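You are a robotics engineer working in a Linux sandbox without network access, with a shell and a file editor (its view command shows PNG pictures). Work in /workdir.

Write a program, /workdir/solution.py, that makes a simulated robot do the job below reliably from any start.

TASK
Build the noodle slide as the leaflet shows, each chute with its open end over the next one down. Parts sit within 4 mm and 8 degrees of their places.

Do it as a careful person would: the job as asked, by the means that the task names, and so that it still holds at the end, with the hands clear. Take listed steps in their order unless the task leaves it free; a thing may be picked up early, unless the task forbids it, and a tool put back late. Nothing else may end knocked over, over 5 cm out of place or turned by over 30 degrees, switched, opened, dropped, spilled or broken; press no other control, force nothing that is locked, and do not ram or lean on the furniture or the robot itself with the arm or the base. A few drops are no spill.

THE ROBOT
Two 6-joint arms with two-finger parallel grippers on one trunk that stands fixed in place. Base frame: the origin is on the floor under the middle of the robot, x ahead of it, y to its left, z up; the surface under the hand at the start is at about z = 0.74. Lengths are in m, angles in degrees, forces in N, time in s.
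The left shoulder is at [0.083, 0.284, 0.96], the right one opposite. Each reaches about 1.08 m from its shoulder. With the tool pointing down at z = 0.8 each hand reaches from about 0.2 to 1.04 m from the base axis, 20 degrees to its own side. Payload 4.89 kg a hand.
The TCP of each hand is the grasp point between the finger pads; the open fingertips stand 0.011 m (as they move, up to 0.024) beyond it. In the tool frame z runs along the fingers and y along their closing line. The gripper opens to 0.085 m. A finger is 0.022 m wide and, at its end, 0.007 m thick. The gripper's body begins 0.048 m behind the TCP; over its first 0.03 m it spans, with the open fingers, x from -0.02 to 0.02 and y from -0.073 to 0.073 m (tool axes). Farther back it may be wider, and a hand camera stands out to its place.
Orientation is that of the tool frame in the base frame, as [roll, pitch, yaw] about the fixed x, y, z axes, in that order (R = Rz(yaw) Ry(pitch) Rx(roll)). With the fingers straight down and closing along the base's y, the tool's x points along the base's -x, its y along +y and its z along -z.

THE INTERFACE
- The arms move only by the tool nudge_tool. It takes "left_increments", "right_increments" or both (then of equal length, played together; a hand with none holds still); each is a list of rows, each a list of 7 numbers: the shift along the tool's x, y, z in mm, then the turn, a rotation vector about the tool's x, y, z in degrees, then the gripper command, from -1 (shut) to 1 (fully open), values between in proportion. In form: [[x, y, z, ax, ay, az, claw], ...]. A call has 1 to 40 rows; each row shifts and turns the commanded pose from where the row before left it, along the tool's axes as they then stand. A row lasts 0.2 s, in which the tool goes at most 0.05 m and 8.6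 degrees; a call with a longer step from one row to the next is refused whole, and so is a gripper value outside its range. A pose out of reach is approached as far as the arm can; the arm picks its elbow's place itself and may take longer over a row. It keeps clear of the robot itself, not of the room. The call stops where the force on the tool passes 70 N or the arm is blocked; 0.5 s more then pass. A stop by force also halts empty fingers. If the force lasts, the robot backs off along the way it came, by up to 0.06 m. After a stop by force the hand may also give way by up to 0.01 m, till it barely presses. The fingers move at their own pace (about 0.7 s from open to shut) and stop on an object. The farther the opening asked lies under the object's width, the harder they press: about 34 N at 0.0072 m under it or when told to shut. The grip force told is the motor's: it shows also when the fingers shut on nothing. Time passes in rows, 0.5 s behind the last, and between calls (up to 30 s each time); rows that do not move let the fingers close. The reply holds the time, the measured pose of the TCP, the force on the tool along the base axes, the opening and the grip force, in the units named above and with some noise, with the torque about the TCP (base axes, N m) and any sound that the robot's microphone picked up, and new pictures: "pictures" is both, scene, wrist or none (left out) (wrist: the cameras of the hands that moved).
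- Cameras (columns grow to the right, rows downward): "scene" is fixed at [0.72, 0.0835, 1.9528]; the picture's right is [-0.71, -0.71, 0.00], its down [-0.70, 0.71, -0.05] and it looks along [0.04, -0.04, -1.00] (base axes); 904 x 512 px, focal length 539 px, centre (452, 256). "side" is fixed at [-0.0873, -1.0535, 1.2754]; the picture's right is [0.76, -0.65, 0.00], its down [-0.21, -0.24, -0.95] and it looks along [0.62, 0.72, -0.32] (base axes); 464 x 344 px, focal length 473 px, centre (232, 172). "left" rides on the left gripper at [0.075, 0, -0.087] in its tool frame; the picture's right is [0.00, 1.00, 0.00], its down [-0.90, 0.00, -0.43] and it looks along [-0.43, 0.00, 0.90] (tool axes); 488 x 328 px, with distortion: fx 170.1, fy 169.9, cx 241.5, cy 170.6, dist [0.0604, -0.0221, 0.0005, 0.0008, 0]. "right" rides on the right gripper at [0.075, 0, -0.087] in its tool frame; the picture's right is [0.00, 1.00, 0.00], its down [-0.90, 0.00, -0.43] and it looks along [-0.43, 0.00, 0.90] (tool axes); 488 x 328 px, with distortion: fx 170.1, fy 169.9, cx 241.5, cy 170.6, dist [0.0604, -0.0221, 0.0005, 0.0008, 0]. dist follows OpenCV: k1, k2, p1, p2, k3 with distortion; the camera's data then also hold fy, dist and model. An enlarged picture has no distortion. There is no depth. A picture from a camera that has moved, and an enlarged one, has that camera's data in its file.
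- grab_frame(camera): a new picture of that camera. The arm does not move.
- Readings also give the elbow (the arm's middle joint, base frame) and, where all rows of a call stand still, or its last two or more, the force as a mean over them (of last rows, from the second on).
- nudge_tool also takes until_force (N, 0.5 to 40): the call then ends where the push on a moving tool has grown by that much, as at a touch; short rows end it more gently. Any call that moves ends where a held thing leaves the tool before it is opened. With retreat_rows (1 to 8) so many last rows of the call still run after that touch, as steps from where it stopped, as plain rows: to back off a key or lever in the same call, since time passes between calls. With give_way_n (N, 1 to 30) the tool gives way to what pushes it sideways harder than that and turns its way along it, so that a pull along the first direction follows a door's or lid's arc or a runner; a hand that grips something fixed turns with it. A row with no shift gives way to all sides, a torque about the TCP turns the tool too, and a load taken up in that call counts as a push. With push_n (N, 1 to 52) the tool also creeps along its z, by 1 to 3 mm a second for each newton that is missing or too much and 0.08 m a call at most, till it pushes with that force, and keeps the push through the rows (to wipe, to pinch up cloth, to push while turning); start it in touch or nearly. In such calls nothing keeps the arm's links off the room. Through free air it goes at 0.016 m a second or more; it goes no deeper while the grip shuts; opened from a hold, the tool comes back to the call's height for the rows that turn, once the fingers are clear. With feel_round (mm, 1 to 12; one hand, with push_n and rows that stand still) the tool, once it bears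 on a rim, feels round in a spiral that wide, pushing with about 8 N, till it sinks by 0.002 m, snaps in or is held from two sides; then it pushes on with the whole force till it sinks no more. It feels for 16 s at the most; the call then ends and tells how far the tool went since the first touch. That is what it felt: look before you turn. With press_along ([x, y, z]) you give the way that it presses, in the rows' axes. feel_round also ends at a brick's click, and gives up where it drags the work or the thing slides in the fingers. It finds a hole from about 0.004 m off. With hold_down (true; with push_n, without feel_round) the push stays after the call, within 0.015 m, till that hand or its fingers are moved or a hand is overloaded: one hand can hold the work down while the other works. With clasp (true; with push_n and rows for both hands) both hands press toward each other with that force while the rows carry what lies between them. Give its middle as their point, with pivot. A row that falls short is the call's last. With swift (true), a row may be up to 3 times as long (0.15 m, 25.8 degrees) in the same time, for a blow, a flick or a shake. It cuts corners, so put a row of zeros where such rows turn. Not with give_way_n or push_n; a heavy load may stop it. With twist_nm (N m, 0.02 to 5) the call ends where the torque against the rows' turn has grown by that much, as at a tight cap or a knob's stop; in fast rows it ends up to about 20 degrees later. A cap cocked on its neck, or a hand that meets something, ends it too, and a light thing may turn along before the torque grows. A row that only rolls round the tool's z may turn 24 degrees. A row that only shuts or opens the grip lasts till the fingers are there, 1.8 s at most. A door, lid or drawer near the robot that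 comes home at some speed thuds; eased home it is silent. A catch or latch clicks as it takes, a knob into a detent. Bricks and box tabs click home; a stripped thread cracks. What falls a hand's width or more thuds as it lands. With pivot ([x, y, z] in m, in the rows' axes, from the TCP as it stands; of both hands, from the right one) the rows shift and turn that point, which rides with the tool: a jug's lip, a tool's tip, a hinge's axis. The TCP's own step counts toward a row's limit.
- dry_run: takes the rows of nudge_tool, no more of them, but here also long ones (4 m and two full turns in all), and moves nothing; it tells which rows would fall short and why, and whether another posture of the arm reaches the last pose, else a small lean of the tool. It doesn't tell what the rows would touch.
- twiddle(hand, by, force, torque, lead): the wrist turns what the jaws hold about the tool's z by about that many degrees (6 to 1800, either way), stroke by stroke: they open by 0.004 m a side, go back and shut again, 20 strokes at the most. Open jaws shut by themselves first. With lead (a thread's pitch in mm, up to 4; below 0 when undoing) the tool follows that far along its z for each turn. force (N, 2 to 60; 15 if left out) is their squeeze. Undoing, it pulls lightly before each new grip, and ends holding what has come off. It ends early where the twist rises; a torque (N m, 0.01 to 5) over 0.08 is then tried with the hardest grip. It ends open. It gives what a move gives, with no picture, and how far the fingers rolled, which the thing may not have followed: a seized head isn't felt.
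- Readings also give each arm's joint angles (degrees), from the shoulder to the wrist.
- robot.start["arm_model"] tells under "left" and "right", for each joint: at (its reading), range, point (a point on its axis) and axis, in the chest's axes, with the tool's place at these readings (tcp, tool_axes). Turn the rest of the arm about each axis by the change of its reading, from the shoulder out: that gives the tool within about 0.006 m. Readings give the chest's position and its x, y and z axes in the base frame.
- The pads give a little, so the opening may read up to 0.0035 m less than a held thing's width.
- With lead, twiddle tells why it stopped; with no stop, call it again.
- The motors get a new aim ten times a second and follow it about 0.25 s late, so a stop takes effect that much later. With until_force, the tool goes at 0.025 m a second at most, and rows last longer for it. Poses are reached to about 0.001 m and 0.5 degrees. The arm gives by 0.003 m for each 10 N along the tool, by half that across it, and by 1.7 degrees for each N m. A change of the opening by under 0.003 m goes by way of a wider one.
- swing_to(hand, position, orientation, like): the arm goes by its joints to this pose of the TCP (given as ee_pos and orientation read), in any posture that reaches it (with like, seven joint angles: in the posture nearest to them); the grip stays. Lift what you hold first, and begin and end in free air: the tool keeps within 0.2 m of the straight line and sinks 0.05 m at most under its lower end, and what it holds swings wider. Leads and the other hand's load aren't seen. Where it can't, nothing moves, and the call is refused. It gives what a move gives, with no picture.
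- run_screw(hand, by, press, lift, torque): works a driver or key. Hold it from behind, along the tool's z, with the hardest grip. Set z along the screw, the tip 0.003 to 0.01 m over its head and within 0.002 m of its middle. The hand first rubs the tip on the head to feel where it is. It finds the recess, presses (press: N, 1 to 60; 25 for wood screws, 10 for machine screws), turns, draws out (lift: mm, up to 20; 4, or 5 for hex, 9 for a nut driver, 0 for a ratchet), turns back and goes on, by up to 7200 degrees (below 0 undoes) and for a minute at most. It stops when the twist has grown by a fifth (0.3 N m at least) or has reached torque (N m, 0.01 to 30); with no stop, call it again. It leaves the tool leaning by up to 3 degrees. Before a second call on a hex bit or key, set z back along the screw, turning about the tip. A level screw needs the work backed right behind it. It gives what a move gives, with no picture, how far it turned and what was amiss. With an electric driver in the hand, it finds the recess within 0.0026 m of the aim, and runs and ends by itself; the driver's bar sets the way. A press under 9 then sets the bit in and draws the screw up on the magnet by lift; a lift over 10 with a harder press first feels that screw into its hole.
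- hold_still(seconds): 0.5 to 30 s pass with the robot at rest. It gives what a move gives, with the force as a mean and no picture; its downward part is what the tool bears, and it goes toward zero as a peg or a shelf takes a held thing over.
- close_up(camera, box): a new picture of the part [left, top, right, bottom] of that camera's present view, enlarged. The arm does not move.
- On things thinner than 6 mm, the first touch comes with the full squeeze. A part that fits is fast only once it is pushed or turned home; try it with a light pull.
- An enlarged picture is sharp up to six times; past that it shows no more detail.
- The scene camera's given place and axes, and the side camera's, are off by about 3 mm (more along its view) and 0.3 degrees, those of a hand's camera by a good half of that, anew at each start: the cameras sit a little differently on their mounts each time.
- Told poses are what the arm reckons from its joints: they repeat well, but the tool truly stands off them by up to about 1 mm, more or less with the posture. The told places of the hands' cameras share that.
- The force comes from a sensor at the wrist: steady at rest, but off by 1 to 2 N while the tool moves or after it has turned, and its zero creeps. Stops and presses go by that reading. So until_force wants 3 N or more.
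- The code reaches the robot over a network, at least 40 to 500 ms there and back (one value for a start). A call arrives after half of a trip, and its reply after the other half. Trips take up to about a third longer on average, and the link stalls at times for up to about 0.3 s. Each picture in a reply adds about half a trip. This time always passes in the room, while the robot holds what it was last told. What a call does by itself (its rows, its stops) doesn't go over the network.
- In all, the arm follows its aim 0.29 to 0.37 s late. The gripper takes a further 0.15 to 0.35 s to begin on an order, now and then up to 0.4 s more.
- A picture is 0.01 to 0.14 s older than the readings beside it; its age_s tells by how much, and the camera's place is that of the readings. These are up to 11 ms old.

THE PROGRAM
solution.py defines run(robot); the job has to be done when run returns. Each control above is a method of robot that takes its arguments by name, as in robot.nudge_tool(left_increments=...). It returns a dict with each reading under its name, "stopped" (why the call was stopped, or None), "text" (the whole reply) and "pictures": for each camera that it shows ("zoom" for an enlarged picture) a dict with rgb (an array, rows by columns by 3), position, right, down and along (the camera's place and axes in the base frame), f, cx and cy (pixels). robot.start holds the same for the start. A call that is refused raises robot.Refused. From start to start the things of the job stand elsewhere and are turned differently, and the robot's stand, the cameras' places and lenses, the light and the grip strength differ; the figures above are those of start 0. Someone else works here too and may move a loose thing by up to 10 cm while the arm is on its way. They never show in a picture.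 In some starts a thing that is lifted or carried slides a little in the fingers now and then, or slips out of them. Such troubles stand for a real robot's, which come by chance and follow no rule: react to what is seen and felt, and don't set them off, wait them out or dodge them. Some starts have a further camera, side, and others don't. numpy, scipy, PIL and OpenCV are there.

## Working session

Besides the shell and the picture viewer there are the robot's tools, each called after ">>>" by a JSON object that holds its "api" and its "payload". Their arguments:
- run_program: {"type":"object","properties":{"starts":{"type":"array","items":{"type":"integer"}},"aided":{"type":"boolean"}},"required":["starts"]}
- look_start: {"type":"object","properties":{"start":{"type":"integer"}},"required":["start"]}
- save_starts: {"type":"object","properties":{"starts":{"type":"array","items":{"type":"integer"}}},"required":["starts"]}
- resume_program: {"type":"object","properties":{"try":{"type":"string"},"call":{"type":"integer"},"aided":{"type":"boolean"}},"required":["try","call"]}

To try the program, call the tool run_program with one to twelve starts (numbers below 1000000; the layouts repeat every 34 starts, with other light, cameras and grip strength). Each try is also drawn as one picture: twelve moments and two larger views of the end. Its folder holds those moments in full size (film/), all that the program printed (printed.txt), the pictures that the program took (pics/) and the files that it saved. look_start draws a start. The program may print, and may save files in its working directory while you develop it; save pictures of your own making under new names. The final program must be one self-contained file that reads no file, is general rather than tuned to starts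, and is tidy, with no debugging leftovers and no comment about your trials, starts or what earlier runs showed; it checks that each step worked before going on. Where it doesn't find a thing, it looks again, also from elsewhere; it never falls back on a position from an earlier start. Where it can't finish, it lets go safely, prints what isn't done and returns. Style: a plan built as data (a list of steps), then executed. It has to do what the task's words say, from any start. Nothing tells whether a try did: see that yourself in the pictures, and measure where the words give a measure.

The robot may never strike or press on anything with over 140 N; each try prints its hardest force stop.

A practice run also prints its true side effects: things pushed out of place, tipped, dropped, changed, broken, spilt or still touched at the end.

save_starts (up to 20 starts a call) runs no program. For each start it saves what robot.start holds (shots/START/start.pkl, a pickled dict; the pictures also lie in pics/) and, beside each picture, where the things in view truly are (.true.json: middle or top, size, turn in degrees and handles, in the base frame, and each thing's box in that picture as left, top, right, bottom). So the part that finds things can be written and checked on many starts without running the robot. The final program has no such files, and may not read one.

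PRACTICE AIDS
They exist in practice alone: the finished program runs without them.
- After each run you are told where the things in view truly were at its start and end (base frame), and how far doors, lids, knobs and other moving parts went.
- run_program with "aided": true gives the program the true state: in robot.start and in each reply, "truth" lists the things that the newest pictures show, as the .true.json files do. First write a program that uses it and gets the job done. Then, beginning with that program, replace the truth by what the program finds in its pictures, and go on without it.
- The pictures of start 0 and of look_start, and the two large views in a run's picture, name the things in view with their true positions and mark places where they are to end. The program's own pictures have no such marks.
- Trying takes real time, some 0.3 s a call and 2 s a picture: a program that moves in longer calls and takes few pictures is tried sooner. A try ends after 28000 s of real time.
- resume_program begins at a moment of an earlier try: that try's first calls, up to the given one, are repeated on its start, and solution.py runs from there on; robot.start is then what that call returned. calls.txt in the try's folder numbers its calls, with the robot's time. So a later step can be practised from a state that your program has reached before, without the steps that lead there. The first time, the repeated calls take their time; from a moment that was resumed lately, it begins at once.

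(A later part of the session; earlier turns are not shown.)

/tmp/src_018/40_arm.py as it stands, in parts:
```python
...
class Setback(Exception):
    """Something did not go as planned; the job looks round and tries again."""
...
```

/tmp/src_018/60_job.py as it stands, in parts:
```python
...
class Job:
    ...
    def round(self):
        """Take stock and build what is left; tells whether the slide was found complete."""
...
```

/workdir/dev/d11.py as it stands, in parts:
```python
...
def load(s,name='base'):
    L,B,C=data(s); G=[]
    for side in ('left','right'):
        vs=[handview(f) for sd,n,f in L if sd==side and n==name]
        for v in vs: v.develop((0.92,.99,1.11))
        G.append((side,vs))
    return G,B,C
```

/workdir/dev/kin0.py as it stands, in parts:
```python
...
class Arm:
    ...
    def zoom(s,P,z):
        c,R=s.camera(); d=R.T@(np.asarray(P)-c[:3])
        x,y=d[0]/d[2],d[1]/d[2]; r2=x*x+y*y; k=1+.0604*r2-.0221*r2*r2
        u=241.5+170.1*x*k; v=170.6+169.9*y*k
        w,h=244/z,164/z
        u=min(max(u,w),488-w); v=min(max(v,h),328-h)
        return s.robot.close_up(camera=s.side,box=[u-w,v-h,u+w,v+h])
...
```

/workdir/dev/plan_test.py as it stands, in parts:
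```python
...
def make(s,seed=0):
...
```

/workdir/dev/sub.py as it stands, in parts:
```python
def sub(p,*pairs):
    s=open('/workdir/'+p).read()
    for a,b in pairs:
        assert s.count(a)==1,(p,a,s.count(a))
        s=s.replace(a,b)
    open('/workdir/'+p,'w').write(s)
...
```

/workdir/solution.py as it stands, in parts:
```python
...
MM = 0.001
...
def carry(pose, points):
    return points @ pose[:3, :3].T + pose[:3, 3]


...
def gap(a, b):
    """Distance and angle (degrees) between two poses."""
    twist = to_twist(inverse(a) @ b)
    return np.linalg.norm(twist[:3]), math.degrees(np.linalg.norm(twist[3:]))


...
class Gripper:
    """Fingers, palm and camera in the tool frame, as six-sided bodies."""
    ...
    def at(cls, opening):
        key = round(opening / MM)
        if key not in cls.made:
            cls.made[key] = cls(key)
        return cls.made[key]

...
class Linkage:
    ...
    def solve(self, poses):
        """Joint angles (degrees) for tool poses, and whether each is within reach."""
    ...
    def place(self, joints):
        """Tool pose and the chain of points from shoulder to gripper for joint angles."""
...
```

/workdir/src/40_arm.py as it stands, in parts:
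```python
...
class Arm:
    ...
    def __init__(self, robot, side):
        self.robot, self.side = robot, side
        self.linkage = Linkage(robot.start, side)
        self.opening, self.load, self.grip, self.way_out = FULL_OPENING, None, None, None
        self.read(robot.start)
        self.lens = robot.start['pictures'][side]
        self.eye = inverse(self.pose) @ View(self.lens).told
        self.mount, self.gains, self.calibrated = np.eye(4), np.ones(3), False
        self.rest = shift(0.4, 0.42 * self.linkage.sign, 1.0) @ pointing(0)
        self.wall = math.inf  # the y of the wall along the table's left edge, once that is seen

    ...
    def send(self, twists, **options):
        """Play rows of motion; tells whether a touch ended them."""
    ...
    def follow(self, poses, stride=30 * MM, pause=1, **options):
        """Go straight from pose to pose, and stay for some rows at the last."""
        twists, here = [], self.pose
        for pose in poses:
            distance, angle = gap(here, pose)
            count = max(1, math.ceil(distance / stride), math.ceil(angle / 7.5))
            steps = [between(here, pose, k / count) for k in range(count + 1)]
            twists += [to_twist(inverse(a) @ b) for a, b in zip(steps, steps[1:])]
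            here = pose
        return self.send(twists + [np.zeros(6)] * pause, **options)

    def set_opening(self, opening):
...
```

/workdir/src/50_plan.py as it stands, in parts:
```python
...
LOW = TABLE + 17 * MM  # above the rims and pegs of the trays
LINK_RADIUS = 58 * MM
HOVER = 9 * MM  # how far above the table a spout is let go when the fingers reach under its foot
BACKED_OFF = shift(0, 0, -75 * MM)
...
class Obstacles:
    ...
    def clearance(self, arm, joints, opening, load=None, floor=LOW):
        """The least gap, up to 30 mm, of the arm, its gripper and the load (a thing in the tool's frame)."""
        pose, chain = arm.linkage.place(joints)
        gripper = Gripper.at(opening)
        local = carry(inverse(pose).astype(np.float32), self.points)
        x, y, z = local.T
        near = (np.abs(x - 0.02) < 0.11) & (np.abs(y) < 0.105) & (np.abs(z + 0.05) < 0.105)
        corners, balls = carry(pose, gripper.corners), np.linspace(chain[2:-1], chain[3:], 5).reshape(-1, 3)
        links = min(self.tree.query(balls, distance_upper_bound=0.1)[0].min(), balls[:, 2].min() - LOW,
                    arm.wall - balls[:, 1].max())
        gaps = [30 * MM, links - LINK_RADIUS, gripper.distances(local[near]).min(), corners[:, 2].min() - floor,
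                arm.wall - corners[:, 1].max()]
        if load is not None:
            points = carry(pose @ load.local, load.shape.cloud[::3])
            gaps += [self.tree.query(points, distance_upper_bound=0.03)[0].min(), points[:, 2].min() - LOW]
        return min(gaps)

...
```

>>> {"api": "run_program", "payload": {"starts": [20,21,22,23,24,25,26,27,28,29,30,31]}}

```text
start 20: the program ran to its end; ended at 993 s after 477 calls; force stops 0; side effects: none; picture: runs/021_start20/film.png
truly, at the start (base frame, m): noodle slide base middle [0.832, -0.042, 0.765], turned -88.0 degrees; short post middle [0.893, 0.354, 0.768], turned 90.0 degrees; chute middle [0.698, -0.568, 0.761], turned -167.0 degrees; long post middle [0.684, -0.141, 0.782], turned -90.0 degrees; chute middle [0.776, -0.316, 0.765], turned -90.0 degrees; long post middle [0.783, 0.317, 0.786], turned -6.0 degrees; short post middle [1.035, 0.244, 0.764], turned -40.0 degrees; chute middle [0.918, -0.275, 0.765], turned 147.0 degrees; long post middle [0.883, 0.414, 0.782], turned -123.0 degrees; long post middle [0.79, 0.444, 0.782], turned -11.0 degrees; chute middle [0.988, -0.419, 0.761], turned -70.0 degrees; long post middle [0.804, 0.371, 0.786], turned 132.0 degrees; long post middle [0.651, -0.081, 0.782], turned 88.0 degrees; short post middle [0.623, 0.335, 0.764], turned 120.0 degrees; spout middle [0.862, -0.509, 0.759], turned -33.0 degrees; water wheel middle [0.905, -0.44, 0.769], turned -90.0 degrees
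truly, at the end (base frame, m): noodle slide base middle [0.832, -0.042, 0.765], turned -88.0 degrees; short post middle [0.909, 0.092, 0.922], turned 1.0 degrees; chute middle [0.802, -0.125, 0.811], turned 92.0 degrees; long post middle [0.868, -0.166, 0.796], turned -88.0 degrees; chute middle [0.914, -0.1, 0.883], turned -88.0 degrees; long post middle [0.911, 0.001, 0.868], turned -87.0 degrees; short post middle [0.914, -0.104, 0.85], turned -89.0 degrees; chute middle [0.872, -0.165, 0.847], turned -178.0 degrees; long post middle [0.911, 0.0, 0.796], turned -177.0 degrees; long post middle [0.909, 0.092, 0.868], turned 2.0 degrees; chute middle [0.911, 0.005, 0.919], turned -88.0 degrees; long post middle [0.909, 0.092, 0.796], turned 91.0 degrees; long post middle [0.914, -0.105, 0.796], turned 91.0 degrees; short post middle [0.802, -0.12, 0.778], turned 92.0 degrees; spout middle [0.909, 0.076, 0.953], turned -89.0 degrees; water wheel middle [0.799, -0.031, 0.782], turned -88.0 degrees
Setback: the cup is not between the fingers

start 21: the program ran to its end; ended at 853 s after 469 calls; force stops 0; side effects: none; picture: runs/021_start21/film.png
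truly, at the start (base frame, m): noodle slide base middle [0.874, -0.05, 0.765], turned -86.0 degrees; short post middle [0.703, -0.079, 0.764], turned -76.0 degrees; chute middle [0.709, -0.3, 0.765], turned 95.0 degrees; long post middle [0.931, 0.347, 0.786], turned 22.0 degrees; chute middle [0.776, -0.316, 0.765], turned -90.0 degrees; long post middle [0.719, 0.328, 0.786], turned -38.0 degrees; short post middle [0.708, 0.174, 0.768], turned -47.0 degrees; chute middle [0.882, -0.306, 0.765], turned -121.0 degrees; long post middle [0.817, 0.512, 0.782], turned -98.0 degrees; long post middle [0.951, 0.461, 0.782], turned 33.0 degrees; chute middle [0.999, -0.363, 0.762], turned -112.0 degrees; long post middle [0.773, 0.176, 0.786], turned 44.0 degrees; long post middle [0.719, 0.032, 0.782], turned 114.0 degrees; short post middle [0.749, 0.419, 0.764], turned 80.0 degrees; spout middle [0.786, -0.47, 0.763], turned -92.0 degrees; water wheel middle [0.905, -0.44, 0.769], turned -90.0 degrees
truly, at the end (base frame, m): noodle slide base middle [0.874, -0.05, 0.765], turned -86.0 degrees; short post middle [0.847, -0.128, 0.778], turned -86.0 degrees; chute middle [0.918, -0.173, 0.847], turned -177.0 degrees; long post middle [0.952, -0.005, 0.868], turned -87.0 degrees; chute middle [0.951, -0.001, 0.919], turned -87.0 degrees; long post middle [0.914, -0.173, 0.796], turned -87.0 degrees; short post middle [0.959, -0.109, 0.85], turned -87.0 degrees; chute middle [0.847, -0.133, 0.811], turned 94.0 degrees; long post middle [0.946, 0.086, 0.868], turned -86.0 degrees; long post middle [0.952, -0.005, 0.796], turned 4.0 degrees; chute middle [0.958, -0.105, 0.883], turned -87.0 degrees; long post middle [0.958, -0.11, 0.796], turned 3.0 degrees; long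 post middle [0.946, 0.087, 0.796], turned -176.0 degrees; short post middle [0.946, 0.086, 0.922], turned 94.0 degrees; spout middle [0.947, 0.07, 0.953], turned -86.0 degrees; water wheel middle [0.841, -0.039, 0.782], turned -86.0 degrees

start 22: the program ran to its end; ended at 1381 s after 634 calls; force stops 0; side effects: none; picture: runs/021_start22/film.png
truly, at the start (base frame, m): noodle slide base middle [0.861, 0.018, 0.765], turned -88.0 degrees; short post middle [0.677, 0.364, 0.768], turned 12.0 degrees; chute middle [0.672, -0.119, 0.761], turned -98.0 degrees; long post middle [0.685, 0.216, 0.786], turned -13.0 degrees; chute middle [0.784, -0.445, 0.761], turned -126.0 degrees; long post middle [0.701, 0.491, 0.782], turned -129.0 degrees; short post middle [0.652, 0.027, 0.764], turned -145.0 degrees; chute middle [0.827, -0.218, 0.765], turned 161.0 degrees; long post middle [0.666, 0.144, 0.782], turned 44.0 degrees; long post middle [0.891, 0.51, 0.782], turned -172.0 degrees; chute middle [1.056, -0.277, 0.761], turned 1.0 degrees; long post middle [0.843, 0.273, 0.786], turned -42.0 degrees; long post middle [0.778, 0.376, 0.786], turned 3.0 degrees; short post middle [0.743, 0.255, 0.768], turned -140.0 degrees; spout middle [0.639, -0.353, 0.759], turned 11.0 degrees; water wheel middle [0.905, -0.39, 0.769], turned -90.0 degrees
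truly, at the end (base frame, m): noodle slide base middle [0.861, 0.018, 0.765], turned -88.0 degrees; short post middle [0.943, -0.045, 0.85], turned 2.0 degrees; chute middle [0.943, -0.04, 0.883], turned -88.0 degrees; long post middle [0.943, -0.045, 0.796], turned 2.0 degrees; chute middle [0.831, -0.065, 0.811], turned 92.0 degrees; long post middle [0.938, 0.152, 0.868], turned -178.0 degrees; short post middle [0.831, -0.06, 0.778], turned -178.0 degrees; chute middle [0.901, -0.106, 0.847], turned -178.0 degrees; long post middle [0.937, 0.152, 0.796], turned 91.0 degrees; long post middle [0.94, 0.06, 0.796], turned -178.0 degrees; chute middle [0.939, 0.065, 0.919], turned -89.0 degrees; long post middle [0.94, 0.06, 0.868], turned -89.0 degrees; long post middle [0.897, -0.106, 0.796], turned 2.0 degrees; short post middle [0.938, 0.152, 0.922], turned 91.0 degrees; spout middle [0.939, 0.135, 0.953], turned -88.0 degrees; water wheel middle [0.828, 0.028, 0.782], turned -88.0 degrees
Setback: the fingers did not shut on the spout as they should
Setback: the fingers did not shut on the spout as they should
Setback: the fingers did not shut on the spout as they should
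Setback: the fingers did not shut on the spout as they should
Setback: the fingers did not shut on the spout as they should
Setback: the fingers did not shut on the spout as they should

start 23: the program ran to its end; ended at 872 s after 472 calls; force stops 0; side effects: none; picture: runs/021_start23/film.png
truly, at the start (base frame, m): noodle slide base middle [0.851, -0.038, 0.765], turned -5.0 degrees; short post middle [0.788, 0.503, 0.764], turned -13.0 degrees; chute middle [0.678, -0.358, 0.761], turned 92.0 degrees; long post middle [0.852, 0.215, 0.786], turned 117.0 degrees; chute middle [0.826, -0.266, 0.765], turned -90.0 degrees; long post middle [1.004, 0.216, 0.786], turned -108.0 degrees; short post middle [0.751, 0.153, 0.764], turned -57.0 degrees; chute middle [0.906, -0.25, 0.765], turned 97.0 degrees; long post middle [0.896, 0.296, 0.786], turned -49.0 degrees; long post middle [0.836, 0.163, 0.782], turned -97.0 degrees; chute middle [1.051, -0.293, 0.761], turned 177.0 degrees; long post middle [0.998, 0.114, 0.782], turned -73.0 degrees; long post middle [0.943, 0.494, 0.782], turned 47.0 degrees; short post middle [0.872, 0.351, 0.768], turned 61.0 degrees; spout middle [0.758, -0.303, 0.763], turned -127.0 degrees; water wheel middle [0.955, -0.39, 0.769], turned -90.0 degrees
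truly, at the end (base frame, m): noodle slide base middle [0.851, -0.038, 0.765], turned -5.0 degrees; short post middle [0.923, 0.037, 0.85], turned -95.0 degrees; chute middle [0.814, 0.046, 0.919], turned -5.0 degrees; long post middle [0.818, 0.045, 0.796], turned 85.0 degrees; chute middle [0.929, -0.076, 0.811], turned 175.0 degrees; long post middle [0.818, 0.045, 0.868], turned -95.0 degrees; short post middle [0.925, -0.076, 0.778], turned -95.0 degrees; chute middle [0.919, 0.037, 0.883], turned -5.0 degrees; long post middle [0.726, 0.054, 0.868], turned -95.0 degrees; long post middle [0.726, 0.053, 0.796], turned -95.0 degrees; chute middle [0.978, -0.012, 0.847], turned -95.0 degrees; long post middle [0.978, -0.016, 0.796], turned -95.0 degrees; long post middle [0.923, 0.037, 0.796], turned -5.0 degrees; short post middle [0.726, 0.054, 0.922], turned -5.0 degrees; spout middle [0.742, 0.052, 0.953], turned -5.0 degrees; water wheel middle [0.835, -0.069, 0.782], turned -5.0 degrees
Setback: the chute cannot be put in place as it is held

start 24: the program ran to its end; ended at 887 s after 458 calls; force stops 0; side effects: none; picture: runs/021_start24/film.png
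truly, at the start (base frame, m): noodle slide base middle [0.841, -0.049, 0.765], turned -93.0 degrees; short post middle [0.804, 0.364, 0.768], turned -64.0 degrees; chute middle [0.674, -0.294, 0.765], turned 103.0 degrees; long post middle [0.624, 0.224, 0.782], turned -120.0 degrees; chute middle [0.755, -0.33, 0.765], turned 92.0 degrees; long post middle [0.815, 0.46, 0.782], turned 91.0 degrees; short post middle [0.671, -0.123, 0.764], turned -172.0 degrees; chute middle [0.832, -0.351, 0.765], turned 85.0 degrees; long post middle [0.695, 0.176, 0.786], turned 137.0 degrees; long post middle [0.665, 0.09, 0.782], turned 29.0 degrees; chute middle [1.056, -0.532, 0.761], turned 12.0 degrees; long post middle [0.904, 0.366, 0.786], turned -27.0 degrees; long post middle [0.908, 0.455, 0.782], turned -165.0 degrees; short post middle [0.878, 0.283, 0.768], turned 134.0 degrees; spout middle [0.641, -0.517, 0.759], turned -83.0 degrees; water wheel middle [0.905, -0.44, 0.769], turned -90.0 degrees
truly, at the end (base frame, m): noodle slide base middle [0.841, -0.049, 0.765], turned -93.0 degrees; short post middle [0.918, -0.118, 0.85], turned -92.0 degrees; chute middle [0.871, -0.175, 0.847], turned 177.0 degrees; long post middle [0.923, -0.013, 0.796], turned 177.0 degrees; chute middle [0.919, -0.114, 0.883], turned -92.0 degrees; long post middle [0.867, -0.175, 0.796], turned 88.0 degrees; short post middle [0.806, -0.125, 0.778], turned 177.0 degrees; chute middle [0.806, -0.129, 0.811], turned 87.0 degrees; long post middle [0.918, -0.118, 0.796], turned 87.0 degrees; long post middle [0.927, 0.079, 0.796], turned 87.0 degrees; chute middle [0.923, -0.009, 0.919], turned -93.0 degrees; long post middle [0.923, -0.013, 0.868], turned -93.0 degrees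; long post middle [0.927, 0.079, 0.868], turned 177.0 degrees; short post middle [0.928, 0.079, 0.922], turned -3.0 degrees; spout middle [0.927, 0.062, 0.953], turned -92.0 degrees; water wheel middle [0.811, -0.035, 0.782], turned -93.0 degrees

start 25: the program ran to its end; ended at 944 s after 541 calls; force stops 0; side effects: none; picture: runs/021_start25/film.png
truly, at the start (base frame, m): noodle slide base middle [0.858, -0.046, 0.765], turned -96.0 degrees; short post middle [0.82, 0.336, 0.768], turned -47.0 degrees; chute middle [0.697, -0.316, 0.765], turned -90.0 degrees; long post middle [0.689, 0.074, 0.782], turned 106.0 degrees; chute middle [0.776, -0.316, 0.765], turned -90.0 degrees; long post middle [0.64, 0.351, 0.782], turned 131.0 degrees; short post middle [0.822, 0.216, 0.768], turned -1.0 degrees; chute middle [0.855, -0.316, 0.765], turned -90.0 degrees; long post middle [0.654, -0.047, 0.782], turned -27.0 degrees; long post middle [0.83, 0.289, 0.786], turned 10.0 degrees; chute middle [1.021, -0.45, 0.761], turned -100.0 degrees; long post middle [0.639, 0.028, 0.782], turned -77.0 degrees; long post middle [0.914, 0.197, 0.786], turned -9.0 degrees; short post middle [0.881, 0.31, 0.768], turned -37.0 degrees; spout middle [0.936, -0.527, 0.759], turned 14.0 degrees; water wheel middle [0.905, -0.44, 0.769], turned -90.0 degrees
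truly, at the end (base frame, m): noodle slide base middle [0.858, -0.046, 0.765], turned -96.0 degrees; short post middle [0.818, -0.12, 0.778], turned -96.0 degrees; chute middle [0.931, -0.115, 0.883], turned -96.0 degrees; long post middle [0.877, -0.174, 0.796], turned 84.0 degrees; chute middle [0.882, -0.174, 0.847], turned 174.0 degrees; long post middle [0.942, -0.014, 0.868], turned -6.0 degrees; short post middle [0.931, -0.12, 0.85], turned -6.0 degrees; chute middle [0.818, -0.124, 0.811], turned 84.0 degrees; long post middle [0.931, -0.119, 0.796], turned -5.0 degrees; long post middle [0.952, 0.077, 0.796], turned 84.0 degrees; chute middle [0.942, -0.01, 0.919], turned -96.0 degrees; long post middle [0.952, 0.077, 0.868], turned -6.0 degrees; long post middle [0.942, -0.015, 0.796], turned -6.0 degrees; short post middle [0.952, 0.077, 0.922], turned -6.0 degrees; spout middle [0.951, 0.06, 0.953], turned -96.0 degrees; water wheel middle [0.829, -0.032, 0.782], turned -96.0 degrees
Setback: the spout does not go onto the first peg

start 26: the program ran to its end; ended at 912 s after 493 calls; force stops 0; side effects: none; picture: runs/021_start26/film.png
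truly, at the start (base frame, m): noodle slide base middle [0.872, -0.102, 0.765], turned -90.0 degrees; short post middle [0.721, 0.127, 0.768], turned 32.0 degrees; chute middle [0.696, -0.171, 0.761], turned -112.0 degrees; long post middle [0.721, 0.009, 0.782], turned 32.0 degrees; chute middle [0.733, -0.364, 0.765], turned 61.0 degrees; long post middle [1.024, 0.295, 0.782], turned -60.0 degrees; short post middle [0.8, 0.461, 0.764], turned 171.0 degrees; chute middle [0.88, -0.359, 0.765], turned -120.0 degrees; long post middle [0.918, 0.276, 0.786], turned 159.0 degrees; long post middle [0.904, 0.174, 0.786], turned 158.0 degrees; chute middle [1.072, -0.493, 0.761], turned 120.0 degrees; long post middle [1.061, 0.229, 0.782], turned -176.0 degrees; long post middle [0.775, 0.251, 0.786], turned 56.0 degrees; short post middle [0.625, 0.168, 0.764], turned 69.0 degrees; spout middle [0.811, -0.605, 0.759], turned 82.0 degrees; water wheel middle [0.905, -0.49, 0.769], turned -90.0 degrees
truly, at the end (base frame, m): noodle slide base middle [0.872, -0.102, 0.765], turned -90.0 degrees; short post middle [0.951, 0.03, 0.922], turned -90.0 degrees; chute middle [0.952, -0.162, 0.883], turned -90.0 degrees; long post middle [0.952, 0.03, 0.796], turned 90.0 degrees; chute middle [0.84, -0.183, 0.811], turned 90.0 degrees; long post middle [0.951, 0.03, 0.868], turned -90.0 degrees; short post middle [0.952, -0.166, 0.85], turned 90.0 degrees; chute middle [0.909, -0.226, 0.847], turned -180.0 degrees; long post middle [0.904, -0.227, 0.796], turned 91.0 degrees; long post middle [0.952, -0.166, 0.796], turned -180.0 degrees; chute middle [0.951, -0.056, 0.919], turned -90.0 degrees; long post middle [0.951, -0.061, 0.868], turned -180.0 degrees; long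 post middle [0.952, -0.061, 0.796], turned 1.0 degrees; short post middle [0.84, -0.179, 0.778], turned 0.0 degrees; spout middle [0.951, 0.014, 0.953], turned -91.0 degrees; water wheel middle [0.84, -0.089, 0.782], turned -90.0 degrees
Setback: the chute cannot be put in place as it is held

start 27: the program ran to its end; ended at 1047 s after 494 calls; force stops 0; side effects: none; picture: runs/021_start27/film.png
truly, at the start (base frame, m): noodle slide base middle [0.826, -0.007, 0.765], turned -87.0 degrees; short post middle [0.631, 0.287, 0.764], turned 177.0 degrees; chute middle [0.678, -0.499, 0.761], turned -160.0 degrees; long post middle [0.623, 0.391, 0.782], turned 121.0 degrees; chute middle [0.776, -0.266, 0.765], turned -90.0 degrees; long post middle [0.707, 0.341, 0.786], turned -100.0 degrees; short post middle [0.91, 0.406, 0.768], turned -3.0 degrees; chute middle [0.855, -0.266, 0.765], turned -90.0 degrees; long post middle [1.048, 0.279, 0.782], turned 148.0 degrees; long post middle [0.669, 0.462, 0.782], turned 85.0 degrees; chute middle [1.008, -0.356, 0.761], turned -45.0 degrees; long post middle [0.639, 0.186, 0.782], turned 80.0 degrees; long post middle [0.986, 0.077, 0.782], turned 52.0 degrees; short post middle [0.646, 0.116, 0.764], turned -56.0 degrees; spout middle [0.733, -0.373, 0.763], turned -166.0 degrees; water wheel middle [0.905, -0.39, 0.769], turned -90.0 degrees
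truly, at the end (base frame, m): noodle slide base middle [0.827, -0.007, 0.765], turned -87.0 degrees; short post middle [0.91, -0.067, 0.85], turned -177.0 degrees; chute middle [0.87, -0.13, 0.847], turned -177.0 degrees; long post middle [0.9, 0.13, 0.868], turned 93.0 degrees; chute middle [0.799, -0.09, 0.811], turned 93.0 degrees; long post middle [0.865, -0.13, 0.796], turned -87.0 degrees; short post middle [0.9, 0.13, 0.922], turned 3.0 degrees; chute middle [0.909, -0.063, 0.883], turned -87.0 degrees; long post middle [0.91, -0.067, 0.796], turned 94.0 degrees; long post middle [0.905, 0.038, 0.868], turned -88.0 degrees; chute middle [0.904, 0.042, 0.919], turned -87.0 degrees; long post middle [0.9, 0.129, 0.796], turned 3.0 degrees; long post middle [0.905, 0.038, 0.796], turned 93.0 degrees; short post middle [0.799, -0.086, 0.778], turned -87.0 degrees; spout middle [0.901, 0.114, 0.953], turned -86.0 degrees; water wheel middle [0.794, 0.003, 0.782], turned -87.0 degrees
Setback: the cup is not between the fingers

start 28: the program ran to its end; ended at 871 s after 426 calls; force stops 0; side effects: none; picture: runs/021_start28/film.png
truly, at the start (base frame, m): noodle slide base middle [0.788, -0.127, 0.765], turned -14.0 degrees; short post middle [0.687, 0.352, 0.764], turned 21.0 degrees; chute middle [0.685, -0.623, 0.761], turned -138.0 degrees; long post middle [0.881, 0.083, 0.786], turned -98.0 degrees; chute middle [0.765, -0.433, 0.765], turned -98.0 degrees; long post middle [0.628, 0.135, 0.782], turned -23.0 degrees; short post middle [0.775, 0.32, 0.764], turned -25.0 degrees; chute middle [0.868, -0.431, 0.765], turned -87.0 degrees; long post middle [0.676, 0.066, 0.786], turned -135.0 degrees; long post middle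 [0.773, 0.359, 0.782], turned 85.0 degrees; chute middle [0.934, -0.416, 0.765], turned -90.0 degrees; long post middle [0.946, 0.091, 0.786], turned 119.0 degrees; long post middle [0.882, 0.242, 0.786], turned -41.0 degrees; short post middle [0.639, 0.212, 0.764], turned -157.0 degrees; spout middle [0.647, -0.308, 0.759], turned 179.0 degrees; water wheel middle [0.905, -0.54, 0.769], turned -90.0 degrees
truly, at the end (base frame, m): noodle slide base middle [0.788, -0.127, 0.765], turned -14.0 degrees; short post middle [0.871, -0.065, 0.85], turned -104.0 degrees; chute middle [0.765, -0.038, 0.919], turned -14.0 degrees; long post middle [0.871, -0.065, 0.796], turned -104.0 degrees; chute middle [0.859, -0.178, 0.811], turned 166.0 degrees; long post middle [0.917, -0.126, 0.796], turned -14.0 degrees; short post middle [0.68, -0.017, 0.922], turned -14.0 degrees; chute middle [0.919, -0.122, 0.847], turned -104.0 degrees; long post middle [0.68, -0.017, 0.796], turned -104.0 degrees; long post middle [0.68, -0.017, 0.868], turned 77.0 degrees; chute middle [0.867, -0.064, 0.883], turned -15.0 degrees; long post middle [0.769, -0.039, 0.868], turned 76.0 degrees; long post middle [0.769, -0.039, 0.796], turned -104.0 degrees; short post middle [0.855, -0.177, 0.778], turned 166.0 degrees; spout middle [0.696, -0.021, 0.953], turned -14.0 degrees; water wheel middle [0.768, -0.154, 0.782], turned -14.0 degrees

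start 29: the program ran to its end; ended at 1204 s after 544 calls; force stops 0; side effects: none; picture: runs/021_start29/film.png
truly, at the start (base frame, m): noodle slide base middle [0.835, 0.005, 0.765], turned -90.0 degrees; short post middle [0.909, 0.34, 0.768], turned -139.0 degrees; chute middle [0.682, -0.245, 0.765], turned 50.0 degrees; long post middle [0.945, 0.414, 0.786], turned 76.0 degrees; chute middle [0.776, -0.266, 0.765], turned -90.0 degrees; long post middle [0.802, 0.386, 0.786], turned 145.0 degrees; short post middle [0.976, 0.078, 0.764], turned 18.0 degrees; chute middle [0.855, -0.239, 0.765], turned 103.0 degrees; long post middle [0.693, 0.349, 0.786], turned 58.0 degrees; long post middle [0.709, 0.222, 0.786], turned 100.0 degrees; chute middle [0.997, -0.29, 0.761], turned -70.0 degrees; long post middle [0.66, 0.081, 0.782], turned 107.0 degrees; long post middle [0.686, -0.05, 0.782], turned -71.0 degrees; short post middle [0.842, 0.488, 0.764], turned 103.0 degrees; spout middle [0.968, -0.512, 0.759], turned -91.0 degrees; water wheel middle [0.905, -0.39, 0.769], turned -90.0 degrees
truly, at the end (base frame, m): noodle slide base middle [0.835, 0.005, 0.765], turned -90.0 degrees; short post middle [0.915, 0.136, 0.922], turned 179.0 degrees; chute middle [0.802, -0.077, 0.811], turned 90.0 degrees; long post middle [0.915, 0.045, 0.796], turned 90.0 degrees; chute middle [0.872, -0.12, 0.847], turned -180.0 degrees; long post middle [0.915, 0.136, 0.868], turned 90.0 degrees; short post middle [0.803, -0.072, 0.778], turned 0.0 degrees; chute middle [0.915, 0.049, 0.919], turned -90.0 degrees; long post middle [0.915, 0.045, 0.868], turned -89.0 degrees; long post middle [0.867, -0.121, 0.796], turned 90.0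 degrees; chute middle [0.915, -0.057, 0.883], turned -90.0 degrees; long post middle [0.915, 0.137, 0.796], turned 90.0 degrees; long post middle [0.915, -0.061, 0.796], turned -90.0 degrees; short post middle [0.915, -0.061, 0.85], turned 0.0 degrees; spout middle [0.914, 0.12, 0.953], turned -91.0 degrees; water wheel middle [0.802, 0.017, 0.782], turned -90.0 degrees
Setback: the short post is not between the fingers
Setback: the chute is not between the fingers
Setback: the chute is not between the fingers

start 30: the program ran to its end; ended at 864 s after 462 calls; force stops 0; side effects: none; picture: runs/021_start30/film.png
truly, at the start (base frame, m): noodle slide base middle [0.835, -0.095, 0.765], turned -90.0 degrees; short post middle [0.73, 0.414, 0.764], turned 26.0 degrees; chute middle [0.697, -0.335, 0.765], turned 97.0 degrees; long post middle [0.806, 0.112, 0.786], turned 143.0 degrees; chute middle [0.776, -0.366, 0.765], turned -90.0 degrees; long post middle [0.636, 0.229, 0.782], turned 1.0 degrees; short post middle [0.894, 0.142, 0.768], turned 47.0 degrees; chute middle [0.83, -0.396, 0.765], turned -90.0 degrees; long post middle [0.804, 0.443, 0.782], turned -103.0 degrees; long post middle [0.936, 0.305, 0.786], turned 100.0 degrees; chute middle [1.005, -0.441, 0.761], turned -53.0 degrees; long post middle [0.65, -0.042, 0.782], turned -143.0 degrees; long post middle [0.634, 0.056, 0.782], turned 113.0 degrees; short post middle [0.704, 0.174, 0.768], turned 101.0 degrees; spout middle [0.916, -0.335, 0.763], turned 159.0 degrees; water wheel middle [0.905, -0.49, 0.769], turned -90.0 degrees
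truly, at the end (base frame, m): noodle slide base middle [0.835, -0.095, 0.765], turned -90.0 degrees; short post middle [0.915, -0.16, 0.85], turned -90.0 degrees; chute middle [0.803, -0.176, 0.811], turned 90.0 degrees; long post middle [0.915, -0.16, 0.796], turned 90.0 degrees; chute middle [0.916, -0.155, 0.883], turned -90.0 degrees; long post middle [0.867, -0.221, 0.796], turned 0.0 degrees; short post middle [0.915, 0.036, 0.922], turned 90.0 degrees; chute middle [0.915, -0.051, 0.919], turned -89.0 degrees; long post middle [0.915, 0.036, 0.868], turned -89.0 degrees; long post middle [0.915, -0.055, 0.868], turned 91.0 degrees; chute middle [0.871, -0.221, 0.847], turned -180.0 degrees; long post middle [0.915, -0.055, 0.796], turned -179.0 degrees; long post middle [0.915, 0.037, 0.796], turned 91.0 degrees; short post middle [0.803, -0.172, 0.778], turned 90.0 degrees; spout middle [0.915, 0.019, 0.953], turned -90.0 degrees; water wheel middle [0.803, -0.083, 0.782], turned -89.0 degrees
Setback: the chute is not between the fingers

start 31: the program ran to its end; ended at 1178 s after 568 calls; force stops 0; side effects: none; picture: runs/021_start31/film.png
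truly, at the start (base frame, m): noodle slide base middle [0.866, -0.034, 0.765], turned -84.0 degrees; short post middle [0.849, 0.164, 0.768], turned 49.0 degrees; chute middle [0.684, -0.198, 0.761], turned 86.0 degrees; long post middle [0.779, 0.447, 0.782], turned 130.0 degrees; chute middle [0.816, -0.3, 0.765], turned 35.0 degrees; long post middle [0.75, 0.286, 0.786], turned -79.0 degrees; short post middle [0.675, 0.438, 0.764], turned -177.0 degrees; chute middle [0.86, -0.491, 0.761], turned 0.0 degrees; long post middle [0.641, 0.297, 0.782], turned -119.0 degrees; long post middle [0.724, 0.348, 0.786], turned -24.0 degrees; chute middle [1.031, -0.382, 0.757], turned 77.0 degrees; long post middle [0.663, 0.111, 0.782], turned 166.0 degrees; long post middle [0.64, -0.008, 0.782], turned -131.0 degrees; short post middle [0.916, 0.191, 0.768], turned -45.0 degrees; spout middle [0.682, -0.562, 0.759], turned -173.0 degrees; water wheel middle [0.914, -0.424, 0.769], turned -86.0 degrees
truly, at the end (base frame, m): noodle slide base middle [0.866, -0.034, 0.765], turned -84.0 degrees; short post middle [0.952, -0.09, 0.85], turned 6.0 degrees; chute middle [0.915, -0.155, 0.847], turned -174.0 degrees; long post middle [0.932, 0.106, 0.868], turned 5.0 degrees; chute middle [0.951, -0.086, 0.883], turned -84.0 degrees; long post middle [0.941, 0.014, 0.796], turned -175.0 degrees; short post middle [0.842, -0.114, 0.778], turned -174.0 degrees; chute middle [0.843, -0.118, 0.811], turned 96.0 degrees; long post middle [0.911, -0.155, 0.796], turned -174.0 degrees; long post middle [0.942, 0.014, 0.868], turned -176.0 degrees; chute middle [0.941, 0.018, 0.919], turned -85.0 degrees; long post middle [0.932, 0.106, 0.796], turned -84.0 degrees; long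 post middle [0.952, -0.09, 0.796], turned -174.0 degrees; short post middle [0.932, 0.106, 0.922], turned 5.0 degrees; spout middle [0.934, 0.09, 0.953], turned -84.0 degrees; water wheel middle [0.834, -0.025, 0.782], turned -84.0 degrees
Setback: the chute is not in the fingers
Setback: the chute cannot be put in place as it is held
Setback: the spout is not in the fingers
```

```bash
cd /workdir && ls runs/021_start22 runs/021_start22/film && ls runs/021_start22/pics | tail -12 && python3 - <<'E'
from PIL import Image, ImageDraw
import glob, json, numpy as np
base={20:(.832,-.042),21:(.874,-.05),22:(.861,.018),23:(.851,-.038),24:(.841,-.049),25:(.858,-.046),26:(.872,-.102),27:(.827,-.007),28:(.788,-.127),29:(.835,.005),30:(.835,-.095),31:(.866,-.034)}
for s in (20,22):
    print(sorted(glob.glob(f'runs/021_start{s}/pics/*'))[-6:])
E
```

```text
runs/021_start22:
calls.txt
film
film.png
pics
printed.txt
solution.py

runs/021_start22/film:
00_0s.png
01_47s.png
02_120s.png
03_185s.png
04_263s.png
05_425s.png
06_585s.png
07_912s.png
08_1029s.png
09_1088s.png
10_1265s.png
11_1381s.png
681_zoom.json
681_zoom.png
682_zoom.json
682_zoom.png
683_zoom.json
683_zoom.png
684_zoom.json
684_zoom.png
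685_zoom.json
685_zoom.png
686_zoom.json
686_zoom.png
['runs/021_start20/pics/524_zoom.json', 'runs/021_start20/pics/524_zoom.png', 'runs/021_start20/pics/525_zoom.json', 'runs/021_start20/pics/525_zoom.png', 'runs/021_start20/pics/526_zoom.json', 'runs/021_start20/pics/526_zoom.png']
['runs/021_start22/pics/684_zoom.json', 'runs/021_start22/pics/684_zoom.png', 'runs/021_start22/pics/685_zoom.json', 'runs/021_start22/pics/685_zoom.png', 'runs/021_start22/pics/686_zoom.json', 'runs/021_start22/pics/686_zoom.png']
```

View /workdir/runs/021_start22/film.png

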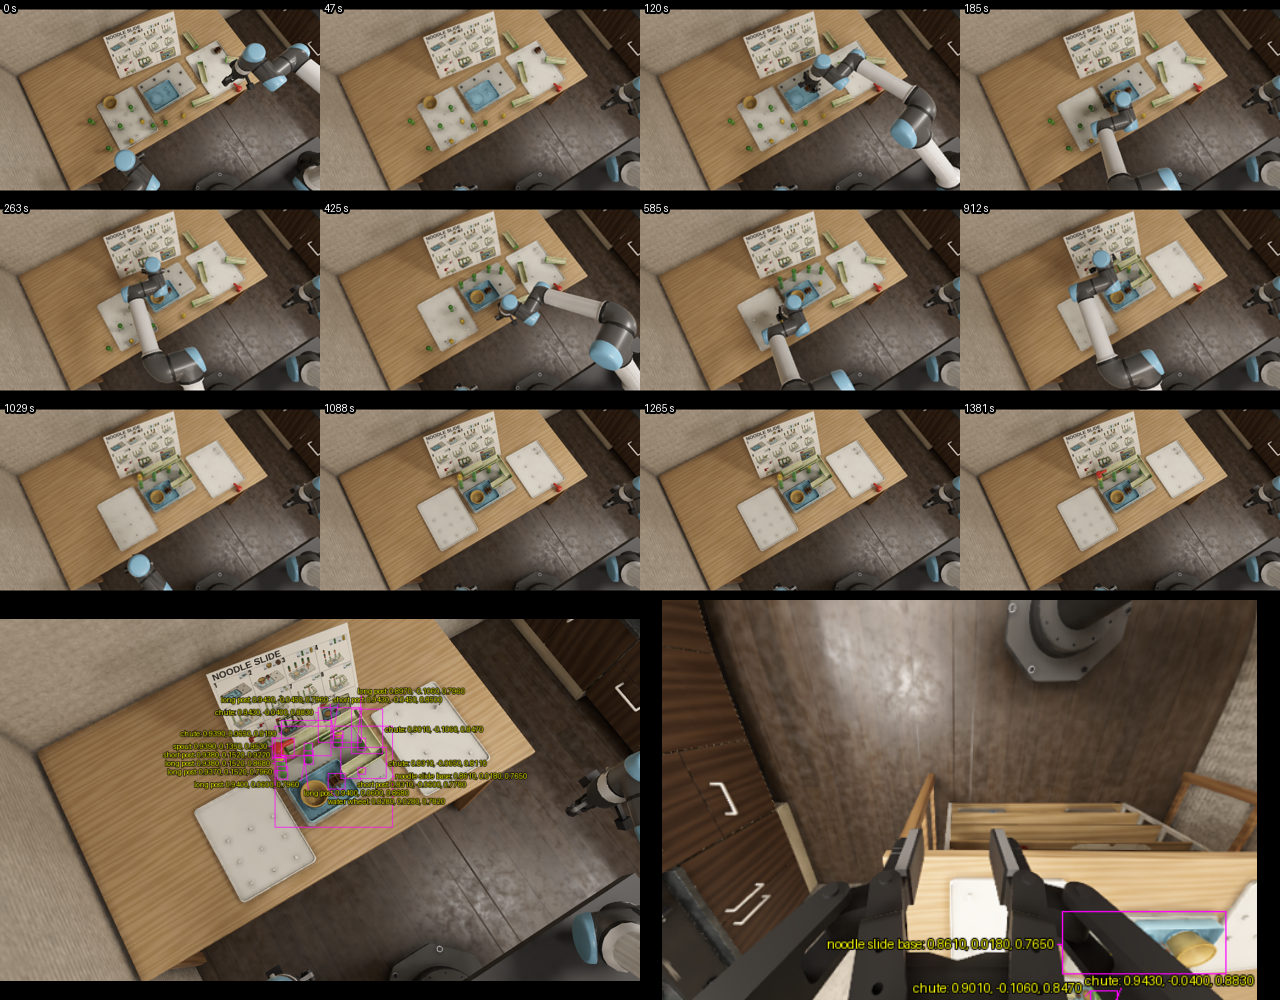

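```bash
cd /workdir && awk '$2>905 && $2<1110' runs/021_start22/calls.txt | awk '{printf "%s:%s:%s ", $1,$2,substr($4,1,5)} END{print ""}' | fold -w 200; cat dev/show.py; python3 - <<'E'
import glob,json
for f in sorted(glob.glob('/workdir/runs/021_start22/pics/*zoom.json')):
    d=json.load(open(f)); n=int(f.split('/')[-1][:3])
    if n>480 and d['position'][2]<1.5: print(n,[round(x,3) for x in d['position']],[round(x,2) for x in d['along']],end=' | ')
E
```

```text
417:912.2:nudge 418:913.4:nudge 419:913.7:close 420:914.5:close 421:915.1:close 422:918.1:nudge 423:919.9:nudge 424:921.4:nudge 425:923.0:nudge 426:926.3:nudge 427:928.6:nudge 428:930.8:nudge 429:932.
9:nudge 430:933.2:close 431:938.7:nudge 432:939.0:close 433:940.7:nudge 434:941.8:nudge 435:942.2:close 436:943.8:nudge 437:944.2:close 438:953.4:nudge 439:955.6:nudge 440:957.6:nudge 441:959.3:nudge 
442:960.4:nudge 443:961.9:nudge 444:970.9:nudge 445:973.7:nudge 446:974.1:grab_ 447:974.6:close 448:975.2:close 449:975.8:close 450:976.3:close 451:976.9:close 452:977.4:close 453:978.0:close 454:989.
3:nudge 455:991.2:nudge 456:991.6:close 457:995.6:nudge 458:996.0:close 459:1002.9:nudge 460:1003.3:close 461:1009.0:nudge 462:1010.1:nudge 463:1010.5:close 464:1011.9:nudge 465:1012.2:close 466:1013.
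8:nudge 467:1015.7:nudge 468:1017.4:nudge 469:1018.5:nudge 470:1020.1:nudge 471:1029.1:nudge 472:1032.3:nudge 473:1032.7:grab_ 474:1033.3:close 475:1033.8:close 476:1034.3:close 477:1034.9:close 478:1
035.4:close 479:1036.0:close 480:1036.5:close 481:1048.0:nudge 482:1050.3:nudge 483:1050.6:close 484:1052.3:nudge 485:1053.4:nudge 486:1053.8:close 487:1055.4:nudge 488:1055.8:close 489:1065.1:nudge 4
90:1070.2:nudge 491:1072.3:nudge 492:1074.1:nudge 493:1075.2:nudge 494:1076.8:nudge 495:1085.8:nudge 496:1088.1:nudge 497:1088.5:grab_ 498:1089.0:close 499:1089.6:close 500:1090.1:close 501:1090.7:clo
se 502:1091.2:close 503:1091.8:close 504:1092.3:close 505:1103.7:nudge 506:1105.6:nudge 507:1106.0:close 
from util import *
ims=[]
for a in sys.argv[1:]:
    r,s,ns=a.split('/'); L=looks(r,s)
    for n in ns.split(','):
        lo,hi=map(int,(n.split('-')*2)[:2]); ims+=[overlay(L[k],1.2) for k in sorted(L) if lo<=k<=hi]
mont(ims,'dev/o.png',min(3,len(ims)),1)
482 [0.513, -0.322, 0.879] [0.89, 0.07, -0.45] | 484 [0.513, -0.323, 0.878] [0.89, 0.07, -0.45] | 504 [0.624, -0.282, 0.988] [0.27, 0.03, -0.96] | 506 [0.663, -0.261, 0.927] [-0.16, -0.5, -0.85] | 508 [0.545, -0.35, 0.926] [0.53, 0.01, -0.85] | 511 [0.549, -0.282, 0.901] [0.44, -0.41, -0.8] | 513 [0.549, -0.281, 0.9] [0.44, -0.41, -0.8] | 532 [0.517, -0.315, 0.889] [0.89, 0.21, -0.4] | 535 [0.517, -0.315, 0.889] [0.89, 0.21, -0.4] | 537 [0.517, -0.316, 0.889] [0.89, 0.21, -0.4] | 557 [0.623, -0.28, 0.99] [0.27, 0.03, -0.96] | 559 [0.663, -0.262, 0.926] [-0.16, -0.5, -0.85] | 561 [0.545, -0.35, 0.926] [0.52, 0.0, -0.85] | 564 [0.549, -0.282, 0.901] [0.44, -0.4, -0.8] | 566 [0.549, -0.282, 0.901] [0.44, -0.4, -0.8] | 585 [0.516, -0.313, 0.896] [0.89, 0.21, -0.4] | 588 [0.516, -0.313, 0.895] [0.89, 0.21, -0.4] | 590 [0.516, -0.313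, 0.895] [0.89, 0.21, -0.4] | 609 [0.624, -0.282, 0.991] [0.27, 0.03, -0.96] | 611 [0.663, -0.262, 0.927] [-0.16, -0.5, -0.85] | 613 [0.545, -0.35, 0.926] [0.52, 0.01, -0.85] | 616 [0.549, -0.281, 0.9] [0.44, -0.41, -0.8] | 618 [0.549, -0.282, 0.901] [0.44, -0.41, -0.8] | 635 [0.557, -0.392, 0.941] [0.38, 0.2, -0.9] | 638 [0.556, -0.391, 0.905] [0.38, 0.2, -0.9] | 640 [0.555, -0.391, 0.87] [0.38, 0.21, -0.9] | 645 [0.694, 0.235, 0.893] [0.13, -0.42, -0.9] | 655 [0.672, 0.307, 0.879] [0.25, -0.78, -0.57] | 659 [0.676, 0.29, 0.849] [0.26, -0.78, -0.56] | 661 [0.682, 0.275, 0.819] [0.26, -0.78, -0.56] | 666 [0.913, 0.26, 1.04] [0.27, -0.78, -0.57] | 667 [0.913, 0.26, 1.04] [0.27, -0.78, -0.57] | 668 [0.913, 0.26, 1.04] [0.27, -0.78, -0.57] | 677 [0.888, 0.296, 1.073] [0.27, -0.78, -0.57] | 
```

```bash
cd /workdir && cat /tmp/final_v1.py > solution.py && cat >> solution.py <<'E'


def run(robot):
    s = robot.start
    print(s.get('text', '')[:1500])
    r = robot.hold_still(seconds=0.5)
    print(r['text'][:1500])
E
```

```text
(no output)
```

>>> {"api": "resume_program", "payload": {"try": "021_start22", "call": 436}}

```text
start 22: the program ran to its end; ended at 945 s after 1 calls; force stops 0; side effects: none; picture: runs/022_start22/film.png
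truly, at the start (base frame, m): noodle slide base middle [0.861, 0.018, 0.765], turned -88.0 degrees; short post middle [0.677, 0.364, 0.768], turned 12.0 degrees; chute middle [0.672, -0.119, 0.761], turned -98.0 degrees; long post middle [0.685, 0.216, 0.786], turned -13.0 degrees; chute middle [0.784, -0.445, 0.761], turned -126.0 degrees; long post middle [0.701, 0.491, 0.782], turned -129.0 degrees; short post middle [0.652, 0.027, 0.764], turned -145.0 degrees; chute middle [0.827, -0.218, 0.765], turned 161.0 degrees; long post middle [0.666, 0.144, 0.782], turned 44.0 degrees; long post middle [0.891, 0.51, 0.782], turned -172.0 degrees; chute middle [1.056, -0.277, 0.761], turned 1.0 degrees; long post middle [0.843, 0.273, 0.786], turned -42.0 degrees; long post middle [0.778, 0.376, 0.786], turned 3.0 degrees; short post middle [0.743, 0.255, 0.768], turned -140.0 degrees; spout middle [0.639, -0.353, 0.759], turned 11.0 degrees; water wheel middle [0.905, -0.39, 0.769], turned -90.0 degrees
truly, at the end (base frame, m): noodle slide base middle [0.861, 0.018, 0.765], turned -88.0 degrees; short post middle [0.943, -0.045, 0.85], turned 2.0 degrees; chute middle [0.943, -0.04, 0.883], turned -88.0 degrees; long post middle [0.943, -0.045, 0.796], turned 2.0 degrees; chute middle [0.831, -0.065, 0.811], turned 92.0 degrees; long post middle [0.938, 0.152, 0.868], turned -178.0 degrees; short post middle [0.831, -0.06, 0.778], turned -178.0 degrees; chute middle [0.901, -0.106, 0.847], turned -178.0 degrees; long post middle [0.937, 0.152, 0.796], turned 91.0 degrees; long post middle [0.94, 0.06, 0.796], turned -178.0 degrees; chute middle [0.939, 0.065, 0.919], turned -89.0 degrees; long post middle [0.94, 0.06, 0.868], turned -89.0 degrees; long post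 middle [0.897, -0.106, 0.796], turned 2.0 degrees; short post middle [0.938, 0.152, 0.922], turned 91.0 degrees; spout middle [0.639, -0.353, 0.759], turned 11.0 degrees; water wheel middle [0.828, 0.028, 0.782], turned -88.0 degrees
time_s: 943.8
left_ee_pos: [0.6254, -0.3203, 0.8548]
left_orientation: [167.9, 36.8, 172.1]
left_contact_force: [-0.1, -0.1, -0.3]
left_torque: [0.01, -0.03, 0.01]
left_grip_width: 0.0429
left_grip_force: 0.2
left_joint angles: [52.7, 68.2, 0.0, 37.5, 124.7, 124.2, 43.0]
left_elbow: [0.293, 0.102, 1.1179]
left hand out of reach, approached as far as the arm can: row 2 (row 2: the arm would meet the other arm; short by 0.004 m and 1.0 degrees)
right_ee_pos: [0.4015, -0.42, 1.0018]
right_orientation: [-179.8, -0.1, -179.8]
right_contact_force: [3.0, 0.3, 1.3]
right_torque: [-0.06, 0.41, 0.07]
right_grip_width: 0.0528
right_grip_force: 0.0
right_joint angles: [-22.9, -22.4, 0.0, 128.6, 106.2, 90.2, -23.1]
right_elbow: [-0.087, -0.3501, 1.353]
left joints allow a turn about the tool's z of: [210.0, -130.0]
chest position: [-0.0, -0.0002, 0.9599]
chest axes: [[1.0, 0.0, 0.0], [0.0, 1.0, 0.0], [0.0, 0.0, 1.0]]
time_s: 945.2
left_ee_pos: [0.6254, -0.3203, 0.8549]
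left_orientation: [167.9, 36.8, 172.1]
left_contact_force: [0.0, 0.0, 0.1]
left_mean force: [0.0, 0.01, -0.15]
left_torque: [-0.01, 0.01, 0.0]
left_grip_width: 0.0429
left_grip_force: 0.1
left_joint angles: [52.7, 68.2, 0.0, 37.5, 124.7, 124.2, 43.0]
left_elbow: [0.293, 0.102, 1.1179]
right_ee_pos: [0.4015, -0.42, 1.0018]
right_orientation: [-179.8, -0.1, -179.8]
right_contact_force: [3.4, 0.1, 1.1]
right_mean force: [3.1, 0.32, 1.15]
right_torque: [-0.03, 0.46, 0.07]
right_grip_width: 0.0528
right_grip_force: 0.0
right_joint angles: [-22.9, -22.4, 0.0, 128.6, 106.2, 90.2, -23.1]
right_elbow: [-0.087, -0.3501, 1.353]
chest position: [-0.0, -0.0002, 0.9599]
chest axes: [[1.0, 0.0, 0.0], [0.0, 1.0, 0.0], [0.0, 0.0, 1.0]]
```

```bash
cd /workdir && cp /tmp/final_v1.py solution.py && cat > dev/e.py <<'E'
from sub import *
sub('src/40_arm.py',
("""        self.wall = math.inf""","""        chain = self.linkage.place(self.linkage.solve(self.rest)[0])[1]
        chain = np.r_[chain, [self.rest[:3, 3]]] * (1, -1, 1)
        self.neighbour = cKDTree(np.linspace(chain[:-1], chain[1:], 12).reshape(-1, 3))  # the other arm at rest
        self.wall = math.inf"""),
('''        """Go straight from pose to pose, and stay for some rows at the last."""''',
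 '''        """Go straight from pose to pose, and stay for some rows at the last; tells whether a touch ended that."""'''),
("""        return self.send(twists + [np.zeros(6)] * pause, **options)
""","""        touched = self.send(twists + [np.zeros(6)] * pause, **options)
        if not touched and gap(self.pose, here)[0] > 20 * MM:
            raise Setback(f'the {self.side} arm fell short of where it was sent')
        return touched
"""))
sub('src/50_plan.py',
("""                    arm.wall - balls[:, 1].max())
""","""                    arm.wall - balls[:, 1].max(), arm.neighbour.query(balls)[0].min() - HAND_RADIUS)
"""),
("LINK_RADIUS = 58 * MM\n","LINK_RADIUS, HAND_RADIUS = 58 * MM, 120 * MM\n"))
E
cd dev && python3 e.py && cd .. && dev/build.sh && cat > dev/t.py <<'E'
from plan_test import *
import glob,json
job=make(6); L=job.arms[0]
def d(arm,q):
    pose,chain=arm.linkage.place(np.array(q)); balls=np.linspace(chain[2:-1],chain[3:],5).reshape(-1,3)
    return arm.neighbour.query(balls)[0].min(), arm.neighbour.query(carry(pose,Gripper.at(.04).corners))[0].min(), pose[:3,3].round(3)
print(d(L,[52.7,68.2,37.5,124.7,124.2,43.0]))
# all hand pictures in the last runs: how near did either arm come to the other one's rest?
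for run in sorted(glob.glob('/workdir/runs/021_start*')):
    out=[]
    for f in sorted(glob.glob(run+'/pics/*zoom.json')):
        c=json.load(open(f))
        if c['position'][2]>1.5: continue
        T=np.eye(4); T[:3]=np.array([c[k] for k in('right','down','along','position')]).T
        side=c.get('camera') or c.get('of') or c.get('name')
        out.append((side,T))
    print(run[-2:],list(c.keys())); break
E
cd dev && python3 t.py
```

```text
ok 1.1
(np.float64(0.10504178138066907), np.float64(0.15571985430845878), array([ 0.626, -0.32 ,  0.855]))
20 ['position', 'right', 'down', 'along', 'f', 'cx', 'cy', 'age_s']
```

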